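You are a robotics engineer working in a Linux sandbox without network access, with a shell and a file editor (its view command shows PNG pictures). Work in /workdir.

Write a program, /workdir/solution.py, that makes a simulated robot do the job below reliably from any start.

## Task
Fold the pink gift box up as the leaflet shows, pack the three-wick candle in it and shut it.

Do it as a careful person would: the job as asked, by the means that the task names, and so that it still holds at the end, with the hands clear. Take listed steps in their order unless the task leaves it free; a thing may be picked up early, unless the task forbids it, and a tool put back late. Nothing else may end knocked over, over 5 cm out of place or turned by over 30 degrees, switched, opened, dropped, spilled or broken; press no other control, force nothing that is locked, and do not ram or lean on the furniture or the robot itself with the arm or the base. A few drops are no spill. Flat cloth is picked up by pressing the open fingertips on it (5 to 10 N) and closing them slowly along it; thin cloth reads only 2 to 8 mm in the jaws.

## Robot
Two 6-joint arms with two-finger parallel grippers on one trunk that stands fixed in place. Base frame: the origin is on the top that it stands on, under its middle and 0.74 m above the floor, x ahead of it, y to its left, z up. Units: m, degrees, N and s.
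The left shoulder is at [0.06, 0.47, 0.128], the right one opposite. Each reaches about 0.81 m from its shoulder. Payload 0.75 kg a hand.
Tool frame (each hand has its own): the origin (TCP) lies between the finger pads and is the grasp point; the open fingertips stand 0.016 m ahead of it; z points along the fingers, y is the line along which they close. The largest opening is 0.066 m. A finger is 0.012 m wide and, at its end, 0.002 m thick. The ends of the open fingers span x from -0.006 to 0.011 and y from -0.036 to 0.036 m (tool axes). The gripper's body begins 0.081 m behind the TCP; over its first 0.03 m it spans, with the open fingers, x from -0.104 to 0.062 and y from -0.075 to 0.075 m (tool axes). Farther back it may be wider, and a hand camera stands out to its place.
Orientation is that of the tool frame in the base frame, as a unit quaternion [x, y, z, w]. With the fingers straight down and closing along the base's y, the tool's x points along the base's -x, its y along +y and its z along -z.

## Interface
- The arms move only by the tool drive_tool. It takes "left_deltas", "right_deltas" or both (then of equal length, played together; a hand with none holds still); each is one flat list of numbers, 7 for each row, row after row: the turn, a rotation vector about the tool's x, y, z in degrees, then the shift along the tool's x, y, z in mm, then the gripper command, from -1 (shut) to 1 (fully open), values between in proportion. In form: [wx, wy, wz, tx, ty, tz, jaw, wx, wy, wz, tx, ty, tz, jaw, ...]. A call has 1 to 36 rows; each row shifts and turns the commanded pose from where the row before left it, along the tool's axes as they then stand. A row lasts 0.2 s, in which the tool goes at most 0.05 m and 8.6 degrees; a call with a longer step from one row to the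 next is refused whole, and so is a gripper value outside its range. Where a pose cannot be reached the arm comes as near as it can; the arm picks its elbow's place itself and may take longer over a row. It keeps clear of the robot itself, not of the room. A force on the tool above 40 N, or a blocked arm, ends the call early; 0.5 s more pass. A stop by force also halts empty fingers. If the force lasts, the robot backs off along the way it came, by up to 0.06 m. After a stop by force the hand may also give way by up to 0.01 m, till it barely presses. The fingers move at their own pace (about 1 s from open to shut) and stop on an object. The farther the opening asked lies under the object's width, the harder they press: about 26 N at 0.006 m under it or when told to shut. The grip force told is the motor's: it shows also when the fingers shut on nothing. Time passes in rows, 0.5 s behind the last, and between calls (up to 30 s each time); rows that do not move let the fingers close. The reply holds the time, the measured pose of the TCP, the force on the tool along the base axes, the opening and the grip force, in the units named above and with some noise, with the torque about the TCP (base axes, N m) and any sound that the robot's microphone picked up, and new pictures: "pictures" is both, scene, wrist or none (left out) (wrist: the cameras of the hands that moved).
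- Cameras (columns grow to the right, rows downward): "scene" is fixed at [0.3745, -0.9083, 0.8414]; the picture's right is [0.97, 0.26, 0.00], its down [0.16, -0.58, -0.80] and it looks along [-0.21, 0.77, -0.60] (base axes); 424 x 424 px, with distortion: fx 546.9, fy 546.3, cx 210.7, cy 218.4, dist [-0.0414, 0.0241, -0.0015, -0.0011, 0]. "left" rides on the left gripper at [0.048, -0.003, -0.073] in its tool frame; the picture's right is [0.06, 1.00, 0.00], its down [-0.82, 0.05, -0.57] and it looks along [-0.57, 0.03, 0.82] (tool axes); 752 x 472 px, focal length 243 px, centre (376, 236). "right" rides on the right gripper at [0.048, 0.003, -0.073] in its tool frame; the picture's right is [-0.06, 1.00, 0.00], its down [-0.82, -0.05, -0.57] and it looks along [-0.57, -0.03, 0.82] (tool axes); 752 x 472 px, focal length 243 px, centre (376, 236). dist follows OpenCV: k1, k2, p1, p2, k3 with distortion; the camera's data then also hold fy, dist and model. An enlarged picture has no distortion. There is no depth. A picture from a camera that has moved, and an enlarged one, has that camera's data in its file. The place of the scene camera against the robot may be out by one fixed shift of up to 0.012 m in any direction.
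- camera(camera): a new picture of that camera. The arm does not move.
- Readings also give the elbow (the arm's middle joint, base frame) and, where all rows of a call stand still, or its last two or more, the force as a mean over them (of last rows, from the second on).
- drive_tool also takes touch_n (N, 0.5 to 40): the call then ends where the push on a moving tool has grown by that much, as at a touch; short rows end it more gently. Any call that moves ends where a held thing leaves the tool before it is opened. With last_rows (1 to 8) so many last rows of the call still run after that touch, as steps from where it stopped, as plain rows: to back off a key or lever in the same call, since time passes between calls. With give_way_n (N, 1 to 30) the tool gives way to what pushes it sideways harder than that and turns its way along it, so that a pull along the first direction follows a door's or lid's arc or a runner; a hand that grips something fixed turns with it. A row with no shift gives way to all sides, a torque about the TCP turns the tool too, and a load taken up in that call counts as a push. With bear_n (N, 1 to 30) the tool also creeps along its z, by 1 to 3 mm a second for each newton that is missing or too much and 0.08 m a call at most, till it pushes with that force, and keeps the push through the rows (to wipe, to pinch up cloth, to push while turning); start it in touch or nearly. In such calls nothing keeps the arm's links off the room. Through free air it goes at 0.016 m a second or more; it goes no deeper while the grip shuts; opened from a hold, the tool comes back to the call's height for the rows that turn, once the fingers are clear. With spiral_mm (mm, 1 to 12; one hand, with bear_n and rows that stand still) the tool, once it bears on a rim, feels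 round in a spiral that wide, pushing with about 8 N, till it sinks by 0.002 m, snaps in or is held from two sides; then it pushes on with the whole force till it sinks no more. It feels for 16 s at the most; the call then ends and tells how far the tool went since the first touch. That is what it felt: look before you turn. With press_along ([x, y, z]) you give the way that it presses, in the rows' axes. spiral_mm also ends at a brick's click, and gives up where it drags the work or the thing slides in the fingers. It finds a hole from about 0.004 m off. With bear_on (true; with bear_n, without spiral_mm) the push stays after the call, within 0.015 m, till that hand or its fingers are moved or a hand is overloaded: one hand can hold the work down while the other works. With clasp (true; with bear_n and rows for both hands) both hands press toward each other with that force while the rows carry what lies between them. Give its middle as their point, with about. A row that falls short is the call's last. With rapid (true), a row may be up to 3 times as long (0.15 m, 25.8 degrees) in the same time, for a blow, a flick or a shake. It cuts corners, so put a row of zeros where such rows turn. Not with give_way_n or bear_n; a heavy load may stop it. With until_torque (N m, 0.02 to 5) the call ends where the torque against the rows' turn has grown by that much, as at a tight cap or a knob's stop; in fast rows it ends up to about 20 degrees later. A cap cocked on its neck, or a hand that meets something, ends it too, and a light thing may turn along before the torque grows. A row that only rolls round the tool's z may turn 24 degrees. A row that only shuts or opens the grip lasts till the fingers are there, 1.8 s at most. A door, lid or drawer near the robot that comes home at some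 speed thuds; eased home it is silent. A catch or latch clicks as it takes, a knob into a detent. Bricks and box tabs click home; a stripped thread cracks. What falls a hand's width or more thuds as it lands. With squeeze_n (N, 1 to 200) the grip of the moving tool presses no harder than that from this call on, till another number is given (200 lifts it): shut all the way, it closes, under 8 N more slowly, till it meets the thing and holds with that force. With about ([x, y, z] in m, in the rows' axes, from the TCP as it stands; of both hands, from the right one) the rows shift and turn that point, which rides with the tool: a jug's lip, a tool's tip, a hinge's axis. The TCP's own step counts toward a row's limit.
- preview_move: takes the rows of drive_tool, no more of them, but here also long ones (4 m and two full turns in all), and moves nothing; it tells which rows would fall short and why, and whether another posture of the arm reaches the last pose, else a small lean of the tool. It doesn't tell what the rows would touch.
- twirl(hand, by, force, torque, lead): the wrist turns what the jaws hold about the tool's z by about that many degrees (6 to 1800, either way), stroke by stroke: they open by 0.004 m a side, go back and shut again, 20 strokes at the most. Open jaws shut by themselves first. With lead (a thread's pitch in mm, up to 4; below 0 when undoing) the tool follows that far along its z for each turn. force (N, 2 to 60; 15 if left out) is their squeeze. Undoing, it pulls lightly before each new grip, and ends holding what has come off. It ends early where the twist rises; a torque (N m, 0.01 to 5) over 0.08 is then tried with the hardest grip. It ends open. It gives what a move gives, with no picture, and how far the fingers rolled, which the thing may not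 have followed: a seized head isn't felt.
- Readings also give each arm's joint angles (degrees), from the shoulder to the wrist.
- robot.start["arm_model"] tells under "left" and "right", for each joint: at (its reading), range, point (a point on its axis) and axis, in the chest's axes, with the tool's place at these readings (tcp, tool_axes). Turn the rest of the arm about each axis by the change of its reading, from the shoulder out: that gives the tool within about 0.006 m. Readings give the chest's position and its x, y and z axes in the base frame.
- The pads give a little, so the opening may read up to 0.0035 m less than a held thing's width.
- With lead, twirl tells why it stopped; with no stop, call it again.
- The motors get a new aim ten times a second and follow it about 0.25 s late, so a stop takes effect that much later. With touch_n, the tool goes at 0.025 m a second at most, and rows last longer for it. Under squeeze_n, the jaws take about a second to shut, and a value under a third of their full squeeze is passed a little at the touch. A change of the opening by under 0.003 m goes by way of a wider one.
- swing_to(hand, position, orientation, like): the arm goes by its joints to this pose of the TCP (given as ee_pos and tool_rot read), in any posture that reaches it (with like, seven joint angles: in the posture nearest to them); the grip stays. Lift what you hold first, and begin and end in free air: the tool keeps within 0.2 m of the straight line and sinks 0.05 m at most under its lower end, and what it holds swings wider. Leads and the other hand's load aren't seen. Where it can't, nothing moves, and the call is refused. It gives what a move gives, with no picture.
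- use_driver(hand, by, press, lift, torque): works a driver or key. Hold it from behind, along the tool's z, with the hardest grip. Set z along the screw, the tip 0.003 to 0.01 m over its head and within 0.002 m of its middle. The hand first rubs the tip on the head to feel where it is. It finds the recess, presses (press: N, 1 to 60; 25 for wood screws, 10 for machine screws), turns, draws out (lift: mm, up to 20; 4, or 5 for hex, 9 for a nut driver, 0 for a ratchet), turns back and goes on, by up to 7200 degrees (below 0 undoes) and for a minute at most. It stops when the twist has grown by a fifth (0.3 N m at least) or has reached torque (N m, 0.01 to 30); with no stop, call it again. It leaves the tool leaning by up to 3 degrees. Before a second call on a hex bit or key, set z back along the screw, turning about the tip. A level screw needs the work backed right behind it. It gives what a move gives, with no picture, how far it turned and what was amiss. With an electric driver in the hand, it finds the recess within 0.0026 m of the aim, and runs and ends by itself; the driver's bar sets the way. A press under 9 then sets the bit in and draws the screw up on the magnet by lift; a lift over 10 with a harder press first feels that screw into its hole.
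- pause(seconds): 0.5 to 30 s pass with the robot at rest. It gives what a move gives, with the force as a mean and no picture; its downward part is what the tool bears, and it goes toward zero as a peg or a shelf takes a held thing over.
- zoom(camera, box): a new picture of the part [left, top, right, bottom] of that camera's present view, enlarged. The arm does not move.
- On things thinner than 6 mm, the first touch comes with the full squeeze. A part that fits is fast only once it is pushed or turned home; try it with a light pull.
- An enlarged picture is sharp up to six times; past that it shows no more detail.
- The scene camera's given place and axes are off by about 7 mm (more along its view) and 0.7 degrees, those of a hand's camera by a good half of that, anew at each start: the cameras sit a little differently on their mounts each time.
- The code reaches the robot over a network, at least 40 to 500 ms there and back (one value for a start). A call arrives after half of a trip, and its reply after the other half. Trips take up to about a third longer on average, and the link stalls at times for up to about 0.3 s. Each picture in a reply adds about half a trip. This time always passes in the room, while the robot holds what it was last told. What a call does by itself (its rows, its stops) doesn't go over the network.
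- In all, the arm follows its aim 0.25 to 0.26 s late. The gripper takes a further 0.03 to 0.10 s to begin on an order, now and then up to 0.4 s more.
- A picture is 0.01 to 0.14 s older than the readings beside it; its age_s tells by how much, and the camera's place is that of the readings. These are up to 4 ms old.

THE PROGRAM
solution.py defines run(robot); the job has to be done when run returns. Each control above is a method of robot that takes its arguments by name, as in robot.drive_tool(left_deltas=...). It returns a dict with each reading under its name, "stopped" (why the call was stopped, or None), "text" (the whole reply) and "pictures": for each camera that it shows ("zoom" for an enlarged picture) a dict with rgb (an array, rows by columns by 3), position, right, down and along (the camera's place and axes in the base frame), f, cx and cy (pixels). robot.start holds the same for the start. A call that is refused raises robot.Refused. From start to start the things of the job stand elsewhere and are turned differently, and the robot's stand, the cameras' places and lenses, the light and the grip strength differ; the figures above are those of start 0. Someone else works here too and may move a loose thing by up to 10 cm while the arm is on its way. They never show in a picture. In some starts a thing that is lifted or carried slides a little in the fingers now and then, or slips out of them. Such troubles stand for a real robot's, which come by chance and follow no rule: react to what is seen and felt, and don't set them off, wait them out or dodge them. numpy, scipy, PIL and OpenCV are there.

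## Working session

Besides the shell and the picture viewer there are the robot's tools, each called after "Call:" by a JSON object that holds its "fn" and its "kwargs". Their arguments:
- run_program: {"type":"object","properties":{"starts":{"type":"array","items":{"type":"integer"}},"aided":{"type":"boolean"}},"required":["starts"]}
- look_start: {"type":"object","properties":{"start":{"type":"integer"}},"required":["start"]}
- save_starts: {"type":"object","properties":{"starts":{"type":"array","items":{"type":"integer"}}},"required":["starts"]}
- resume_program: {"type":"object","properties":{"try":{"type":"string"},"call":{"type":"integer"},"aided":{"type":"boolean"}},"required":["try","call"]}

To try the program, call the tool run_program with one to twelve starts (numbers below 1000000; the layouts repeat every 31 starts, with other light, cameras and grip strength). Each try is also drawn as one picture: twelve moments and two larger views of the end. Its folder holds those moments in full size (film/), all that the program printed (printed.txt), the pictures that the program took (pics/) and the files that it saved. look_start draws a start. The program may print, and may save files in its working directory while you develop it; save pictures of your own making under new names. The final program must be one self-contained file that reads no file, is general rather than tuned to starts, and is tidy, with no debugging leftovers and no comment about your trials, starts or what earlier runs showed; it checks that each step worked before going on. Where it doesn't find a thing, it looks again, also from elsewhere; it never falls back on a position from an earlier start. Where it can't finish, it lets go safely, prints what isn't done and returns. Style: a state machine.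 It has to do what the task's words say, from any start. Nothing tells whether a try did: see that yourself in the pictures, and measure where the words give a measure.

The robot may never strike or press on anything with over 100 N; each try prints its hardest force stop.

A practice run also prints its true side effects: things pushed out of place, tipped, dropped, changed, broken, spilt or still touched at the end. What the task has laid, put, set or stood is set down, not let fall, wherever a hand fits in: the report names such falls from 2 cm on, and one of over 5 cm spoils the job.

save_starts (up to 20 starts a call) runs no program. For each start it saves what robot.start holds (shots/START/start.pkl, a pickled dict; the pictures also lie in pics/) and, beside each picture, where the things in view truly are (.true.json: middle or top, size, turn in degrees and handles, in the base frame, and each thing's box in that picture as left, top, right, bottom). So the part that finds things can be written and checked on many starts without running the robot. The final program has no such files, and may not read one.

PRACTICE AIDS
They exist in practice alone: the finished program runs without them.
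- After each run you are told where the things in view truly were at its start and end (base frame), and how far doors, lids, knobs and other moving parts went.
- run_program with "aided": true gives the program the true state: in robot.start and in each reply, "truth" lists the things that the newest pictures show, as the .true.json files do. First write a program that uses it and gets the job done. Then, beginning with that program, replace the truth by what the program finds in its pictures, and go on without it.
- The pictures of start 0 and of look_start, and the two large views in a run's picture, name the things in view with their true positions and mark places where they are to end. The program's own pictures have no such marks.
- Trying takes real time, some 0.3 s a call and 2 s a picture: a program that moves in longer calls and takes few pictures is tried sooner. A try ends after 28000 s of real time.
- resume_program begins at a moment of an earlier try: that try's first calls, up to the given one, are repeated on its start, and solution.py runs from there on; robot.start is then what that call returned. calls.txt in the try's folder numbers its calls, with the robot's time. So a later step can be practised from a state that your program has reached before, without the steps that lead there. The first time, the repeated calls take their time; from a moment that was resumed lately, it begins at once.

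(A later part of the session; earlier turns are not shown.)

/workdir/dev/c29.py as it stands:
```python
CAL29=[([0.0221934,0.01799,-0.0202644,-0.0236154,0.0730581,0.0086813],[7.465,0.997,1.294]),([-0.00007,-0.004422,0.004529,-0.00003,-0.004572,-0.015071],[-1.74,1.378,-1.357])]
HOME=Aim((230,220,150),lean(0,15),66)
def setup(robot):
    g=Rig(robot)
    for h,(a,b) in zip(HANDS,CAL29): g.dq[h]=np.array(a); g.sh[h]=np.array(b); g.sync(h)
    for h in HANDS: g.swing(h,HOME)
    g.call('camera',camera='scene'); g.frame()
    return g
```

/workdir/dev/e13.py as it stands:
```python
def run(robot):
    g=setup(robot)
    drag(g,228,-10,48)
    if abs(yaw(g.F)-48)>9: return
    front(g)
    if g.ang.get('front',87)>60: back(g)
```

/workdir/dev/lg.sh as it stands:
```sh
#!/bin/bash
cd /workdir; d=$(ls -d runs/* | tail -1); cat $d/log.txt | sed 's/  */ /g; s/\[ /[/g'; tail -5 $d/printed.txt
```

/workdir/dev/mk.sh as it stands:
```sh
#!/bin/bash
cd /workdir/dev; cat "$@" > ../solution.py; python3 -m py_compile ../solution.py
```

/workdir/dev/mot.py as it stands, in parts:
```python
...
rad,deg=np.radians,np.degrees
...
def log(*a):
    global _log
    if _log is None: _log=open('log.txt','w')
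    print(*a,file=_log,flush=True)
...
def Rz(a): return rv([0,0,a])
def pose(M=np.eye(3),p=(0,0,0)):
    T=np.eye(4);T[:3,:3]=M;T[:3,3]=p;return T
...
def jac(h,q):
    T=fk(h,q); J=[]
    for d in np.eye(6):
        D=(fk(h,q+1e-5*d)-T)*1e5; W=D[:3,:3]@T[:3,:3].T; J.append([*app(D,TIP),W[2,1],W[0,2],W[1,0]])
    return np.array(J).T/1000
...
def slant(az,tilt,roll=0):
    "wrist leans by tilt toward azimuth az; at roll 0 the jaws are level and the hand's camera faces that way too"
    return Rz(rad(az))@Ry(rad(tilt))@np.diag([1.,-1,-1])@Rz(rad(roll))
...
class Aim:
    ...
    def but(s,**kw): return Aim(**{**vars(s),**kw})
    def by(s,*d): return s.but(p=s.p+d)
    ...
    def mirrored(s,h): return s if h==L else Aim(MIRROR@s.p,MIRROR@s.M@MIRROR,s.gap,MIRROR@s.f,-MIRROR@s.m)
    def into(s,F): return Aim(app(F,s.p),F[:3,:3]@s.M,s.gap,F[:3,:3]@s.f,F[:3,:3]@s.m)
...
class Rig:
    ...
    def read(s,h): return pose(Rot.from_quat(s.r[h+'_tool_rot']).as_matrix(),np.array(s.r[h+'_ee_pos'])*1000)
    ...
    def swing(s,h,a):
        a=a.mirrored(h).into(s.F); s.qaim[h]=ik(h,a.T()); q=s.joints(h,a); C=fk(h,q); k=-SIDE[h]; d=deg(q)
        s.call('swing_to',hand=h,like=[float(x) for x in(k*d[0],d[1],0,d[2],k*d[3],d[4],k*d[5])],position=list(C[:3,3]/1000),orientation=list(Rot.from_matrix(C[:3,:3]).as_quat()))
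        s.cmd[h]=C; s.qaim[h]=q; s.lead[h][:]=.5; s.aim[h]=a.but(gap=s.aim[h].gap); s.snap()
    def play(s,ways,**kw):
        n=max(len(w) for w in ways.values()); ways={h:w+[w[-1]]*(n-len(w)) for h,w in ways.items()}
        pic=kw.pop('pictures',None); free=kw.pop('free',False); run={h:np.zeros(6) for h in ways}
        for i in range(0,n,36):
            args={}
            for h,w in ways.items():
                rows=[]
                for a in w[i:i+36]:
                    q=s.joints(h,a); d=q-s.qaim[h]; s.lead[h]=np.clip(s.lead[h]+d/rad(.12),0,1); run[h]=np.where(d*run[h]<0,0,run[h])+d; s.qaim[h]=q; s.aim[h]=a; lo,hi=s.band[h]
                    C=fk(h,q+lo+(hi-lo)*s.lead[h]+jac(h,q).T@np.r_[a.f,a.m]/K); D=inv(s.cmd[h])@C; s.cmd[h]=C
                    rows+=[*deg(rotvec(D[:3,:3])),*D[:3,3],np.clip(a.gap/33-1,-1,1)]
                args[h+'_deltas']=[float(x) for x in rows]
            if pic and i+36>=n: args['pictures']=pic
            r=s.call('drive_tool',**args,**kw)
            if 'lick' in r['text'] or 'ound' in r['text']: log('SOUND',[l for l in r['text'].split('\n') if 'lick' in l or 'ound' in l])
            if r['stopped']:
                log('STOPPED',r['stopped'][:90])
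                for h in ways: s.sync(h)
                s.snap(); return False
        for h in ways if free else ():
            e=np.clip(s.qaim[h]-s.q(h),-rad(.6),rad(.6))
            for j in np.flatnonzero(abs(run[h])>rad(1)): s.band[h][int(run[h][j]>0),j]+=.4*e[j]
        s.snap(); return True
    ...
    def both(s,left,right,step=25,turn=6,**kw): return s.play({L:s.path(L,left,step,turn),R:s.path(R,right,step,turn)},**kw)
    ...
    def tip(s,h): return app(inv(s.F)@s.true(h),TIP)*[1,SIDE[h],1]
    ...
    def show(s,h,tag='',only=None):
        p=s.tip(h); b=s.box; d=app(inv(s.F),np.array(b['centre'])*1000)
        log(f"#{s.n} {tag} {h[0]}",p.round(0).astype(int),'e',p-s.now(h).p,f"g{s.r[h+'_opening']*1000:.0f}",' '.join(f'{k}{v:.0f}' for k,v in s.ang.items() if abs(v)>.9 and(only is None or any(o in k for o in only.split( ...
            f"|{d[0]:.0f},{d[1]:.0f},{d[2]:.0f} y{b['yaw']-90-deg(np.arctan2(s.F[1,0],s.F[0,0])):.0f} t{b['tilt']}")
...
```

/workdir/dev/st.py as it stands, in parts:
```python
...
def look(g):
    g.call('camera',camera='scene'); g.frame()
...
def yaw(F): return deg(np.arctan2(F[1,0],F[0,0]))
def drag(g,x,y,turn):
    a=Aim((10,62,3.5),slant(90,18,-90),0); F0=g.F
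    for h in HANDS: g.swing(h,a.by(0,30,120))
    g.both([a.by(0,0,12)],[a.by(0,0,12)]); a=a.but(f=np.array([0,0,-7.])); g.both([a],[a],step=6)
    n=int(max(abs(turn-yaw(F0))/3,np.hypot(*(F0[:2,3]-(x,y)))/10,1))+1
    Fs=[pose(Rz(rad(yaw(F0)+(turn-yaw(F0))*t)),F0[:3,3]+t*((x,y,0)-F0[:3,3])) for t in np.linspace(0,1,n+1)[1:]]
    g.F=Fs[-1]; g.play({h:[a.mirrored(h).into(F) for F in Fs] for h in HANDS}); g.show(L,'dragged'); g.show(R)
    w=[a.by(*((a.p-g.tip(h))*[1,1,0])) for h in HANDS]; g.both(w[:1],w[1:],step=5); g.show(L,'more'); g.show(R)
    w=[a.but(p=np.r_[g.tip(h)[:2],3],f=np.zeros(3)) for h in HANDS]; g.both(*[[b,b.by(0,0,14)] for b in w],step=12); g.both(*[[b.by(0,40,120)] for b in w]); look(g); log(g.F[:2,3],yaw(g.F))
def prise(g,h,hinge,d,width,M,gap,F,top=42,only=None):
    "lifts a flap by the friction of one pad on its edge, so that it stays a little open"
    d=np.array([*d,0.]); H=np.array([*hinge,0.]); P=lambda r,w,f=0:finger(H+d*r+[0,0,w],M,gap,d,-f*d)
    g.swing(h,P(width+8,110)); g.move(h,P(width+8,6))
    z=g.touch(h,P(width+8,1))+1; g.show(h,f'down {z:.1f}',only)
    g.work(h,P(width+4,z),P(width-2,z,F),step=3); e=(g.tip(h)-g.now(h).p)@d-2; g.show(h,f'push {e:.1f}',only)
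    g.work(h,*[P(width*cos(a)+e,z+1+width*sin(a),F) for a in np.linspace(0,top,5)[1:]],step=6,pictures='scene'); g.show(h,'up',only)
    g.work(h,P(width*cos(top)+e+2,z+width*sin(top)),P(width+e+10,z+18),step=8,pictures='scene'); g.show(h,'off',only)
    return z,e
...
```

```bash
cd /workdir/dev; ./lg.sh
```

```text
#7 vert open hand [-37.4 -0. -0.1] f [-0.6 -0.2 1.9] r [-39 4 1] e [5.9 3.5 -1.6] g66 |-33,1,1 y1 t0
#14 closed inplane hand [39.5 -4. 0.5] f [1.2 0.6 0.8] r [37 1 2] e [-7.9 0.5 -1.2] g0 |35,5,2 y-1 t0
#21 closed level hand [-36. 1.6 0.1] f [-0.6 -2.8 -8.9] r [-38 8 3] e [7.3 6.5 -2.1] g0 |-30,-1,2 y0 t0
#28 open level hand [36.8 -2.7 0.3] f [0.6 2.4 3.3] r [37 3 3] e [-8.2 2.7 -2.1] g30 |32,4,2 y-1 t0
#35 open level hand [-34. 3.7 -0.1] f [-0.1 -7.2 -22. ] r [-36 9 3] e [8.5 9.4 -2.2] g29 |-27,-3,2 y-2 t0
#42 vert closed hand [37.9 -2.2 0.2] f [0.5 0.5 -5.8] r [37 0 2] e [-7.7 -0.1 -1.5] g0 |35,3,2 y0 t0
```

```bash
cd /workdir/dev; python3 - <<'EOF'
s=open('mot.py').read()
old="s.lead[h]=np.clip(s.lead[h]+d/rad(.12),0,1);"
assert old in s
s=s.replace(old,"s.lead[h]=np.clip(s.lead[h]+d/rad(.12),0,1)\n                    if a.f[2]<-4.5: s.lead[h][1:3]=jac(h,q)[2,1:3]<0\n                   ")
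open('mot.py','w').write(s)
EOF
sed -n '/def play/,/rows+=/p' mot.py; sed -i 's/np.array(\[0,0,-7.\])/np.array([0,0,-6.])/' st.py; ./mk.sh mot.py geo.py c29.py st.py e13.py
```

```text
    def play(s,ways,**kw):
        n=max(len(w) for w in ways.values()); ways={h:w+[w[-1]]*(n-len(w)) for h,w in ways.items()}
        pic=kw.pop('pictures',None); free=kw.pop('free',False); run={h:np.zeros(6) for h in ways}
        for i in range(0,n,36):
            args={}
            for h,w in ways.items():
                rows=[]
                for a in w[i:i+36]:
                    q=s.joints(h,a); d=q-s.qaim[h]; s.lead[h]=np.clip(s.lead[h]+d/rad(.12),0,1)
                    if a.f[2]<-4.5: s.lead[h][1:3]=jac(h,q)[2,1:3]<0
                    run[h]=np.where(d*run[h]<0,0,run[h])+d; s.qaim[h]=q; s.aim[h]=a; lo,hi=s.band[h]
                    C=fk(h,q+lo+(hi-lo)*s.lead[h]+jac(h,q).T@np.r_[a.f,a.m]/K); D=inv(s.cmd[h])@C; s.cmd[h]=C
                    rows+=[*deg(rotvec(D[:3,:3])),*D[:3,3],np.clip(a.gap/33-1,-1,1)]
```

Call:
{"fn": "run_program", "kwargs": {"starts": [29], "aided": true}}

```text
start 29: the program ran to its end; ended at 20 s after 12 calls; force stops 1, the hardest at 40 N; side effects: none; picture: runs/031_start29/film.png
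truly, at the start (base frame, m): pink gift box middle [0.222, -0.014, 0.002], turned 89.0 degrees; three-wick candle middle [0.108, 0.269, 0.017], turned 28.0 degrees; pink gift box inside top [0.218, -0.014, 0.003], turned 89.0 degrees; pink gift box left front ear middle [0.3, -0.123, 0.002], turned to -0.0 degrees (shut 90.0, open 0.0); pink gift box front wall middle [0.302, -0.014, 0.002], turned to 0.0 degrees (shut 90.0, open 0.0); pink gift box left outer wall middle [0.22, -0.129, 0.002], turned to -0.0 degrees (shut 90.0, open 0.0); pink gift box left wall top middle [0.22, -0.158, 0.002], turned to 0.0 degrees (shut 90.0, open 0.0); pink gift box right front ear middle [0.302, 0.094, 0.002], turned to -0.0 degrees (shut 90.0, open 0.0); pink gift box left inner wall middle [0.22, -0.188, 0.002], turned to 0.0 degrees (shut 90.0, open 0.0); pink gift box left back ear middle [0.141, -0.121, 0.002], turned to 0.0 degrees (shut 90.0, open 0.0); pink gift box right outer wall middle [0.223, 0.101, 0.002], turned to -0.0 degrees (shut 90.0, open 0.0); pink gift box back wall middle [0.141, -0.013, 0.002], turned to -0.0 degrees (shut 90.0, open 0.0); pink gift box right inner wall middle [0.223, 0.161, 0.002], turned to 0.0 degrees (shut 90.0, open 0.0); pink gift box right wall top middle [0.223, 0.131, 0.002], turned to 0.0 degrees (shut 90.0, open 0.0); pink gift box right back ear middle [0.143, 0.096, 0.002], turned to 0.0 degrees (shut 90.0, open 0.0); pink gift box left lid wing middle [0.06, -0.108, 0.002], turned to 0.0 degrees (shut 90.0, open 0.0)
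truly, at the end (base frame, m): pink gift box middle [0.229, -0.003, 0.002], turned 110.0 degrees; three-wick candle middle [0.108, 0.269, 0.017], turned 28.0 degrees; pink gift box inside top [0.225, -0.004, 0.003], turned 110.0 degrees; pink gift box left front ear middle [0.34, -0.078, 0.002], turned to 0.5 degrees (shut 90.0, open 0.0); pink gift box right outer wall middle [0.19, 0.106, 0.002], turned to 0.8 degrees (shut 90.0, open 0.0); pink gift box right back ear middle [0.118, 0.072, 0.002], turned to 0.6 degrees (shut 90.0, open 0.0); pink gift box right wall top middle [0.18, 0.134, 0.002], turned to -0.1 degrees (shut 90.0, open 0.0); pink gift box left outer wall middle [0.268, -0.111, 0.002], turned to 0.4 degrees (shut 90.0, open 0.0); pink gift box left wall top middle [0.278, -0.139, 0.002], turned to -0.0 degrees (shut 90.0, open 0.0); pink gift box right inner wall middle [0.17, 0.161, 0.003], turned to -0.0 degrees (shut 90.0, open 0.0); pink gift box left inner wall middle [0.288, -0.166, 0.002], turned to -0.0 degrees (shut 90.0, open 0.0); pink gift box front wall middle [0.304, 0.025, 0.002], turned to 0.4 degrees (shut 90.0, open 0.0); pink gift box right front ear middle [0.266, 0.126, 0.002], turned to 0.1 degrees (shut 90.0, open 0.0); pink gift box back wall middle [0.153, -0.03, 0.002], turned to 0.0 degrees (shut 90.0, open 0.0); pink gift box right lid wing middle [0.045, 0.033, 0.002], turned to 0.2 degrees (shut 90.0, open 0.0); pink gift box left back ear middle [0.191, -0.132, 0.002], turned to 0.5 degrees (shut 90.0, open 0.0)
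truly, parts that move: pink gift box left front ear turns from 90 (shut) to 0 (open) degrees: -0 at the start, -0 to 0.5 on the way, 0.5 at the end; pink gift box front wall turns from 90 (shut) to 0 (open) degrees: 0 at the start, 0 to 0.4 on the way, 0.4 at the end; pink gift box left outer wall turns from 90 (shut) to 0 (open) degrees: -0 at the start, -0 to 0.5 on the way, 0.4 at the end; pink gift box left wall top turns from 90 (shut) to 0 (open) degrees: 0 at the start, 0 to 0 on the way, -0 at the end; pink gift box right front ear turns from 90 (shut) to 0 (open) degrees: -0 at the start, -0 to 0.1 on the way, 0.1 at the end; pink gift box left inner wall turns from 90 (shut) to 0 (open) degrees: 0 at the start, 0 to 0 on the way, -0 at the end; pink gift box left back ear turns from 90 (shut) to 0 (open) degrees: 0 at the start, 0 to 0.5 on the way, 0.5 at the end; pink gift box right outer wall turns from 90 (shut) to 0 (open) degrees: -0 at the start, -0 to 0.8 on the way, 0.8 at the end
```

```bash
cd /workdir/dev; ./lg.sh
```

```text
#8 dragged l [24 66 1] e [14.2 3.9 -3. ] g0 |6,4,2 y-29 t0
#8 r [0 67 2] e [-10. 4.8 -1.5] g0 |6,4,2 y-29 t0
STOPPED stopped in row 2 (left hand): the force on the tool passed its limit at 40 N (the readings
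#9 more l [24 64 2] e [0. -0. 0.] g0 |6,4,2 y-28 t0
#9 r [3 66 2] e [0. 0. 0.] g0 |6,4,2 y-28 t0
[229. -3.] 20.0
```

```bash
cd /workdir/dev; python3 - <<'EOF'
s=open('st.py').read()
a=s.index('def drag'); b=s.index('def prise')
s=s[:a]+'''def drag(g,x,y,turn,N=5):
    F0=g.F; y0=yaw(F0); u=np.clip(125*np.tan(rad(y0+turn)/2),-40,40)
    A={h:Aim((u*SIDE[h],125,3),slant(90,8,-90),0) for h in HANDS}
    for h in HANDS: g.swing(h,A[h].by(0,0,120))
    g.both(*[[A[h].by(0,0,12)] for h in HANDS]); A={h:a.but(f=np.array([0,0,-N])) for h,a in A.items()}; g.both([A[L]],[A[R]],step=6)
    n=int(max(abs(turn-y0)/5,np.hypot(*(F0[:2,3]-(x,y)))/14,1))+1
    Fs=[pose(Rz(rad(y0+(turn-y0)*t)),F0[:3,3]+t*((x,y,0)-F0[:3,3])) for t in np.linspace(0,1,n+1)[1:]]
    g.F=Fs[-1]; g.play({h:[A[h].mirrored(h).into(F) for F in Fs] for h in HANDS})
    for h in HANDS: g.show(h,f"dragged {g.r[h+'_ft_force']}")
    w=[A[h].but(p=np.r_[g.tip(h)[:2],3],f=np.zeros(3)) for h in HANDS]; g.both(*[[b.by(0,0,14)] for b in w],step=12); g.both(*[[b.by(0,0,120)] for b in w]); look(g); log(g.F[:2,3],yaw(g.F))
'''+s[b:]
open('st.py','w').write(s)
EOF
./mk.sh mot.py geo.py c29.py st.py e13.py; python3 dry.py | head -4
```

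```text
#26 line 242 front Lf-/Rf-=14 l:shank/front=-4
#27 line 243 front Lf-/Rf-=12
#28 line 244 front Lf-/Rf-=14
#35 line 212 hold l:shank/front=0
```

Call:
{"fn": "run_program", "kwargs": {"starts": [29], "aided": true}}

```text
start 29: the program ran to its end; ended at 61 s after 32 calls; force stops 0; side effects: none; picture: runs/032_start29/film.png
truly, at the start (base frame, m): pink gift box middle [0.222, -0.014, 0.002], turned 89.0 degrees; three-wick candle middle [0.108, 0.269, 0.017], turned 28.0 degrees; pink gift box inside top [0.218, -0.014, 0.003], turned 89.0 degrees; pink gift box left front ear middle [0.3, -0.123, 0.002], turned to -0.0 degrees (shut 90.0, open 0.0); pink gift box front wall middle [0.302, -0.014, 0.002], turned to 0.0 degrees (shut 90.0, open 0.0); pink gift box left outer wall middle [0.22, -0.129, 0.002], turned to -0.0 degrees (shut 90.0, open 0.0); pink gift box left wall top middle [0.22, -0.158, 0.002], turned to 0.0 degrees (shut 90.0, open 0.0); pink gift box right front ear middle [0.302, 0.094, 0.002], turned to -0.0 degrees (shut 90.0, open 0.0); pink gift box left inner wall middle [0.22, -0.188, 0.002], turned to 0.0 degrees (shut 90.0, open 0.0); pink gift box left back ear middle [0.141, -0.121, 0.002], turned to 0.0 degrees (shut 90.0, open 0.0); pink gift box right outer wall middle [0.223, 0.101, 0.002], turned to -0.0 degrees (shut 90.0, open 0.0); pink gift box back wall middle [0.141, -0.013, 0.002], turned to -0.0 degrees (shut 90.0, open 0.0); pink gift box right inner wall middle [0.223, 0.161, 0.002], turned to 0.0 degrees (shut 90.0, open 0.0); pink gift box right wall top middle [0.223, 0.131, 0.002], turned to 0.0 degrees (shut 90.0, open 0.0); pink gift box right back ear middle [0.143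, 0.096, 0.002], turned to 0.0 degrees (shut 90.0, open 0.0); pink gift box left lid wing middle [0.06, -0.108, 0.002], turned to 0.0 degrees (shut 90.0, open 0.0)
truly, at the end (base frame, m): pink gift box middle [0.212, -0.019, 0.002], turned 143.0 degrees; three-wick candle middle [0.108, 0.269, 0.017], turned 28.0 degrees; pink gift box inside top [0.209, -0.023, 0.003], turned 143.0 degrees; pink gift box back wall middle [0.163, -0.083, 0.002], turned to 0.1 degrees (shut 90.0, open 0.0); pink gift box front wall middle [0.26, 0.044, 0.002], turned to 0.0 degrees (shut 90.0, open 0.0); pink gift box left outer wall middle [0.303, -0.089, 0.002], turned to 0.5 degrees (shut 90.0, open 0.0); pink gift box left back ear middle [0.25, -0.148, 0.002], turned to 0.4 degrees (shut 90.0, open 0.0); pink gift box right front ear middle [0.173, 0.109, 0.002], turned to 0.1 degrees (shut 90.0, open 0.0); pink gift box left wall top middle [0.327, -0.107, 0.002], turned to 0.5 degrees (shut 90.0, open 0.0); pink gift box right outer wall middle [0.12, 0.05, 0.002], turned to 0.3 degrees (shut 90.0, open 0.0); pink gift box left front ear middle [0.346, -0.022, 0.002], turned to 0.2 degrees (shut 90.0, open 0.0); pink gift box right back ear middle [0.077, -0.016, 0.002], turned to 0.1 degrees (shut 90.0, open 0.0); pink gift box lid middle [0.115, -0.146, 0.002], turned to -0.1 degrees (shut 90.0, open 0.0); pink gift box left inner wall middle [0.35, -0.125, 0.003], turned to -0.0 degrees (shut 90.0, open 0.0); pink gift box right wall top middle [0.096, 0.069, 0.002], turned to 0.2 degrees (shut 90.0, open 0.0); pink gift box left lid wing middle [0.191, -0.205, 0.002], turned to 0.1 degrees (shut 90.0, open 0.0)
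truly, parts that move: pink gift box left front ear turns from 90 (shut) to 0 (open) degrees: -0 at the start, -0 to 0.2 on the way, 0.2 at the end; pink gift box front wall turns from 90 (shut) to 0 (open) degrees: 0 at the start, 0 to 0.2 on the way, 0 at the end; pink gift box left outer wall turns from 90 (shut) to 0 (open) degrees: -0 at the start, -0.1 to 0.8 on the way, 0.5 at the end; pink gift box left wall top turns from 90 (shut) to 0 (open) degrees: 0 at the start, 0 to 0.7 on the way, 0.5 at the end; pink gift box right front ear turns from 90 (shut) to 0 (open) degrees: -0 at the start, -0 to 0.1 on the way, 0.1 at the end; pink gift box left inner wall turns from 90 (shut) to 0 (open) degrees: 0 at the start, 0 to 0 on the way, -0 at the end; pink gift box left back ear turns from 90 (shut) to 0 (open) degrees: 0 at the start, 0 to 0.5 on the way, 0.4 at the end; pink gift box right outer wall turns from 90 (shut) to 0 (open) degrees: -0 at the start, -0 to 0.4 on the way, 0.3 at the end
```

```bash
cd /workdir/dev; ./lg.sh
```

```text
#8 dragged [4.4, 9.3, 7.0] l [49 128 2] e [9.3 2.9 -1.4] g0 |2,5,2 y-8 t0
#8 dragged [-12.6, -10.4, 13.7] r [-51 123 2] e [-10.6 -2. -1. ] g0 |2,5,2 y-8 t0
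[226. -5.] 40.0
#19 down -2.3 l [94 24 3] e [1. 4.1 -0. ] g44 |0,0,2 y0 t0
#20 push -5.9 l [79 21 4] e [-3.9 1.7 0.8] g47 |-6,-2,2 y3 t0
#21 up l [29 29 36] e [-36.5 9. -2.2] g44 |-19,-1,2 y13 t0
#22 off l [88 20 20] e [-0.8 0.3 -0.8] g44 |-19,-1,2 y13 t0
#24 under l [88 19 12] e [3.5 -0.6 -0.1] g40 |-19,-1,2 y13 t0
#25 (20, 40, 60) [-0.5 0.1 -0.1] l [50 21 45] e [-10.2 1.3 -0.9] g40 |-19,-1,2 y13 t0
#26 (80, 100, 120) [-1.4 -2.3 -2.3] l [11 23 50] e [-9.2 3.3 2.4] g40 |-19,-1,2 y13 t0
#27 (135, 150) [-0.7 -0.8 -1.5] l [0 23 31] e [-4.6 3.6 -2.6] g40 |-19,-1,2 y13 t0
#28 press [-0.4 0. -0.9] l [-8 33 17] e [-10.5 13.8 -12.6] g40 |-19,-1,2 y13 t0
#30 free l [42 20 126] e [1.9 0. -5.9] g40 |-19,-1,2 y13 t0
```

```bash
cd /workdir; ls dev; wc -l dev/*.py
```

```text
c29.py
cal.pkl
core.py
dry.py
e1.py
e10.py
e11.py
e12.py
e13.py
e14.py
e2.py
e3.py
e4.py
e5.py
e6.py
e7.py
e8.py
e9.py
fo.py
geo.py
lg.sh
lib0.py
mk.sh
mont.py
mot.py
qc.py
rect.py
rs.py
srch.py
st.py
state.py
t.py
v0.py
    8 dev/c29.py
  120 dev/core.py
  100 dev/dry.py
   22 dev/e1.py
   23 dev/e10.py
   18 dev/e11.py
   15 dev/e12.py
    6 dev/e13.py
    6 dev/e14.py
   16 dev/e2.py
   27 dev/e3.py
   19 dev/e4.py
   26 dev/e5.py
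   19 dev/e6.py
   12 dev/e7.py
   25 dev/e8.py
   20 dev/e9.py
    4 dev/fo.py
   25 dev/geo.py
   85 dev/lib0.py
   15 dev/mont.py
  172 dev/mot.py
   56 dev/qc.py
   33 dev/rect.py
    9 dev/rs.py
   29 dev/srch.py
   62 dev/st.py
    1 dev/state.py
    9 dev/t.py
   51 dev/v0.py
 1033 total
```

```bash
cd /workdir/dev; cat mot.py
```

```text
import numpy as np, cv2, pickle
from scipy.spatial.transform import Rotation as Rot
from scipy.optimize import least_squares
from scipy.ndimage import map_coordinates
np.set_printoptions(precision=1,suppress=True,linewidth=170)
L,R='left','right'; HANDS=(L,R); SIDE={L:1,R:-1}; OTHER={L:R,R:L}; TAG={L:'L',R:'R'}
rad,deg=np.radians,np.degrees
def sin(a): return np.sin(rad(a))
def cos(a): return np.cos(rad(a))
_log=None
def log(*a):
    global _log
    if _log is None: _log=open('log.txt','w')
    print(*a,file=_log,flush=True)
def unit(v):
    v=np.asarray(v,float); return v/np.linalg.norm(v)
def rv(v): return cv2.Rodrigues(np.asarray(v,float))[0]
def rotvec(M): return Rot.from_matrix(M).as_rotvec()
def Rx(a): return rv([a,0,0])
def Ry(a): return rv([0,a,0])
def Rz(a): return rv([0,0,a])
def pose(M=np.eye(3),p=(0,0,0)):
    T=np.eye(4);T[:3,:3]=M;T[:3,3]=p;return T
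def inv(T): return pose(T[:3,:3].T,-T[:3,:3].T@T[:3,3])
def app(T,P): return np.asarray(P,float)@T[:3,:3].T+T[:3,3]
def framex(z,x):
    z=unit(z); x=np.asarray(x,float); x=unit(x-z*(x@z)); return np.column_stack([x,np.cross(z,x),z])
TOOL=np.array([[0,0,1.],[0,1,0],[-1,0,0]]); TIP=np.array([4.5,0,16])
SH={h:np.array([60,470.*SIDE[h],128]) for h in HANDS}
def fk(h,q,full=False):
    M=Rz(q[0])@Ry(q[1]); e=SH[h]+M@[60,0,300]; M=M@Ry(q[2]-np.pi/2); w=e+M@[300,0,0]
    M=M@Rx(q[3])@Ry(q[4])@Rx(q[5]); T=pose(M@TOOL,w+M@[200,0,0])
    return (T,e,w) if full else T
def canon(h,a):
    s=-SIDE[h]; return rad([s*a[0],a[1],a[3],s*a[4],a[5],s*a[6]])
LO=rad([-175,-104,2,-175,-105,-175]);HI=rad([175,70,178,175,126,175])
def ik(h,T,near=None):
    M=T[:3,:3]; w=T[:3,3]-200*M[:,2]-SH[h]; hd=np.arctan2(w[1],w[0]); r=np.hypot(w[0],w[1]); U=np.hypot(60,300); a0=np.arctan2(60,300); d=min(np.hypot(r,w[2]),U+299.9)
    sh=np.arctan2(r,w[2])-np.arccos((U*U+d*d-9e4)/(2*U*d))-a0
    el=np.pi-np.arccos((U*U+9e4-d*d)/(2*U*300))+a0
    M=(Rz(hd)@Ry(sh+el-np.pi/2)).T@M@TOOL.T; out=[]
    for s in(1,-1):
        out.append(np.array([hd,sh,el,np.arctan2(s*M[1,0],-s*M[2,0]),s*np.arccos(np.clip(M[0,0],-1,1)),np.arctan2(s*M[0,1],s*M[0,2])]))
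    return min(out,key=lambda q:abs(q[3])) if near is None else min(out,key=lambda q:abs(q-near).sum())
BAND=rad([[-.2,-1.7,-.8,-.2,-.2,-.25],[.2,-.15,.3,.2,.3,.2]]); K=np.array([43,265,227,10.4,37,10.4])
def jac(h,q):
    T=fk(h,q); J=[]
    for d in np.eye(6):
        D=(fk(h,q+1e-5*d)-T)*1e5; W=D[:3,:3]@T[:3,:3].T; J.append([*app(D,TIP),W[2,1],W[0,2],W[1,0]])
    return np.array(J).T/1000
def lean(u,v,cam=180):
    "wrist leans by u degrees to the front and v degrees outward; the hand's camera faces azimuth cam"
    return framex([-np.tan(rad(u)),-np.tan(rad(v)),-1],[cos(cam),sin(cam),0])
def slant(az,tilt,roll=0):
    "wrist leans by tilt toward azimuth az; at roll 0 the jaws are level and the hand's camera faces that way too"
    return Rz(rad(az))@Ry(rad(tilt))@np.diag([1.,-1,-1])@Rz(rad(roll))
MIRROR=np.diag([1.,-1,1])
class Aim:
    def __init__(s,p,M,gap,f=(0,0,0),m=(0,0,0)): s.m=np.array(m,float); s.p=np.array(p,float); s.M=M; s.gap=gap; s.f=np.array(f,float)
    def T(s): return pose(s.M,s.p-s.M@TIP)
    def but(s,**kw): return Aim(**{**vars(s),**kw})
    def by(s,*d): return s.but(p=s.p+d)
    def toward(s,o,t): return Aim(s.p+(o.p-s.p)*t,s.M@rv(rotvec(s.M.T@o.M)*t),s.gap+(o.gap-s.gap)*t,s.f+(o.f-s.f)*t,s.m+(o.m-s.m)*t)
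    def mirrored(s,h): return s if h==L else Aim(MIRROR@s.p,MIRROR@s.M@MIRROR,s.gap,MIRROR@s.f,-MIRROR@s.m)
    def into(s,F): return Aim(app(F,s.p),F[:3,:3]@s.M,s.gap,F[:3,:3]@s.f,F[:3,:3]@s.m)
NAMES={'front wall':'front','back wall':'back','lid':'lid','tuck flap':'tuck'}
for a,b in(('right','L'),('left','R')):
    for c,d in(('front ear','fear'),('back ear','bear'),('lid wing','wing'),('outer wall','outer'),('wall top','top'),('inner wall','inner')): NAMES[a+' '+c]=d+b
class Rig:
    def __init__(s,robot):
        s.robot=robot; s.r=dict(robot.start); s.F=np.eye(4); s.ang={}; s.n=0
        s.dq={h:np.zeros(6) for h in HANDS}; s.sh={h:np.zeros(3) for h in HANDS}
        s.cmd={}; s.aim={}; s.qaim={}; s.lead={}; s.band={h:BAND.copy() for h in HANDS}
    def sync(s,h):
        T=s.true(h); s.cmd[h]=s.read(h); s.qaim[h]=s.q(h); s.lead[h]=np.full(6,.5)
        s.aim[h]=Aim(app(T,TIP),T[:3,:3],s.aim[h].gap if h in s.aim else min(66,s.r[h+'_opening']*1000))
    def read(s,h): return pose(Rot.from_quat(s.r[h+'_tool_rot']).as_matrix(),np.array(s.r[h+'_ee_pos'])*1000)
    def q(s,h): return ik(h,s.read(h),canon(h,s.r[h+'_joint angles']))
    def true(s,h): return pose(p=s.sh[h])@fk(h,s.q(h)+s.dq[h])
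    def joints(s,h,a): return ik(h,pose(p=-s.sh[h])@a.T(),s.qaim[h]+s.dq[h])-s.dq[h]
    def call(s,name,**kw):
        r=getattr(s.robot,name)(**kw); s.r={**s.r,'stopped':None,**r}; s.n+=1
        for t in r.get('truth',[]):
            k=t['name'].replace('pink gift box ','')
            if k in NAMES: s.ang[NAMES[k]]=t['now']
            elif k=='pink gift box': s.box=t
            elif 'candle' in k: s.candle=t
        return r
    def swing(s,h,a):
        a=a.mirrored(h).into(s.F); s.qaim[h]=ik(h,a.T()); q=s.joints(h,a); C=fk(h,q); k=-SIDE[h]; d=deg(q)
        s.call('swing_to',hand=h,like=[float(x) for x in(k*d[0],d[1],0,d[2],k*d[3],d[4],k*d[5])],position=list(C[:3,3]/1000),orientation=list(Rot.from_matrix(C[:3,:3]).as_quat()))
        s.cmd[h]=C; s.qaim[h]=q; s.lead[h][:]=.5; s.aim[h]=a.but(gap=s.aim[h].gap); s.snap()
    def play(s,ways,**kw):
        n=max(len(w) for w in ways.values()); ways={h:w+[w[-1]]*(n-len(w)) for h,w in ways.items()}
        pic=kw.pop('pictures',None); free=kw.pop('free',False); run={h:np.zeros(6) for h in ways}
        for i in range(0,n,36):
            args={}
            for h,w in ways.items():
                rows=[]
                for a in w[i:i+36]:
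                    q=s.joints(h,a); d=q-s.qaim[h]; s.lead[h]=np.clip(s.lead[h]+d/rad(.12),0,1)
                    if a.f[2]<-4.5: s.lead[h][1:3]=jac(h,q)[2,1:3]<0
                    run[h]=np.where(d*run[h]<0,0,run[h])+d; s.qaim[h]=q; s.aim[h]=a; lo,hi=s.band[h]
                    C=fk(h,q+lo+(hi-lo)*s.lead[h]+jac(h,q).T@np.r_[a.f,a.m]/K); D=inv(s.cmd[h])@C; s.cmd[h]=C
                    rows+=[*deg(rotvec(D[:3,:3])),*D[:3,3],np.clip(a.gap/33-1,-1,1)]
                args[h+'_deltas']=[float(x) for x in rows]
            if pic and i+36>=n: args['pictures']=pic
            r=s.call('drive_tool',**args,**kw)
            if 'lick' in r['text'] or 'ound' in r['text']: log('SOUND',[l for l in r['text'].split('\n') if 'lick' in l or 'ound' in l])
            if r['stopped']:
                log('STOPPED',r['stopped'][:90])
                for h in ways: s.sync(h)
                s.snap(); return False
        for h in ways if free else ():
            e=np.clip(s.qaim[h]-s.q(h),-rad(.6),rad(.6))
            for j in np.flatnonzero(abs(run[h])>rad(1)): s.band[h][int(run[h][j]>0),j]+=.4*e[j]
        s.snap(); return True
    def move(s,h,*aims,**kw):
        "through free air, easing in at the end"
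        w=s.path(h,aims,30,7); A=w[-2] if len(w)>1 else s.aim[h]
        return s.play({h:w[:-1]+[A.toward(w[-1],t) for t in(.6,.9,1)]},free=True,**kw)
    def touch(s,h,a,deepest=7):
        "goes down from the aim till the fingertip stands; gives how far above the aim that was"
        z=0
        while True:
            s.go(h,a.by(0,0,z).but(f=(0,0,-5)),step=4); now=s.tip(h)[2]-a.p[2]
            if now>z-1.2 or now<-deepest: return now
            z=now
    def path(s,h,aims,step=25,turn=6):
        A=s.aim[h]; out=[]
        for B in aims:
            B=B.mirrored(h).into(s.F)
            n=int(np.ceil(max(1,np.linalg.norm(B.f-A.f)/2,np.linalg.norm(B.p-A.p)/step,abs(B.gap-A.gap)/max(step/2,5),deg(np.linalg.norm(rotvec(A.M.T@B.M)))/turn)))
            out+=[A.toward(B,k/n) for k in range(1,n+1)]; A=B
        return out
    def go(s,h,*aims,step=25,turn=6,**kw): return s.play({h:s.path(h,aims,step,turn)},**kw)
    def work(s,h,*aims,step=8,turn=4,**kw):
        "moves one hand while the other, which holds the card down, takes up its push"
        w=s.path(h,aims,step,turn); o=s.aim[OTHER[h]]; held=[]
        for a in w:
            f=-.8*a.f*[1,1,0]; held.append(o.but(f=[*f[:2],o.f[2]],m=[0,0,np.cross(a.p-o.p,f)[2]]))
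        return s.play({h:w,OTHER[h]:held},**kw)
    def both(s,left,right,step=25,turn=6,**kw): return s.play({L:s.path(L,left,step,turn),R:s.path(R,right,step,turn)},**kw)
    def now(s,h): return s.aim[h].into(inv(s.F)).mirrored(h)
    def tip(s,h): return app(inv(s.F)@s.true(h),TIP)*[1,SIDE[h],1]
    def frame(s):
        b=s.box; s.F=pose(Rz(rad(b['yaw']-90)),[b['centre'][0]*1000,b['centre'][1]*1000,0])
    def show(s,h,tag='',only=None):
        p=s.tip(h); b=s.box; d=app(inv(s.F),np.array(b['centre'])*1000)
        log(f"#{s.n} {tag} {h[0]}",p.round(0).astype(int),'e',p-s.now(h).p,f"g{s.r[h+'_opening']*1000:.0f}",' '.join(f'{k}{v:.0f}' for k,v in s.ang.items() if abs(v)>.9 and(only is None or any(o in k for o in only.split()))),
            f"|{d[0]:.0f},{d[1]:.0f},{d[2]:.0f} y{b['yaw']-90-deg(np.arctan2(s.F[1,0],s.F[0,0])):.0f} t{b['tilt']}")
    def zoomat(g,P,half):
        if not hasattr(g,'scene'): g.scene=g.robot.start['pictures'].get('scene') or g.call('camera',camera='scene')['pictures']['scene']
        pic=g.scene; d=app(g.F,P)/1000-pic['position']; z=d@pic['along']; u=pic['cx']+pic['f']*(d@pic['right'])/z; v=pic['cy']+pic['f']*(d@pic['down'])/z
        h=min(half/1000*pic['f']/z,211);u=np.clip(u,h,423-h);v=np.clip(v,h,423-h)
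        return g.call('zoom',camera='scene',box=[int(u-h),int(v-h),int(u+h),int(v+h)])['pictures']['zoom']
    def expect(s,**ang):
        if 'Fake' in type(s.robot).__name__: s.robot.expect(s,ang)
    def snap(s):
        if 'Fake' in type(s.robot).__name__: return
        d={k:v for k,v in vars(s).items() if k not in('robot','r','scene')}; d['aim']={h:vars(a) for h,a in s.aim.items()}; d['qs']={h:s.q(h) for h in HANDS}
        with open('snaps.pkl','ab') as f: pickle.dump(d,f)
def resume(robot):
    import base64
    g=Rig(robot); d=pickle.loads(base64.b64decode(STATE)); d['aim']={h:Aim(**a) for h,a in d['aim'].items()}; vars(g).update(d)
    if 'Fake' in type(robot).__name__:
        robot.n=g.n; robot.ang=dict(g.ang); robot.q=dict(g.qaim); BOX[:]=g.box['centre']; YAW[0]=g.box['yaw']
    return g
def force(g,h):
    "force that the hand exerts, from the soft joints' give, in the box frame"
    q=g.q(h); c=ik(h,g.cmd[h],q); t=K*(c-q-g.band[h].mean(0)); J=jac(h,q)[:3]; W=np.diag(1/(K*(g.band[h][1]-g.band[h][0])))
    return (g.F[:3,:3].T@np.linalg.lstsq(W@J.T,W@t,rcond=None)[0])*[1,SIDE[h],1]
```

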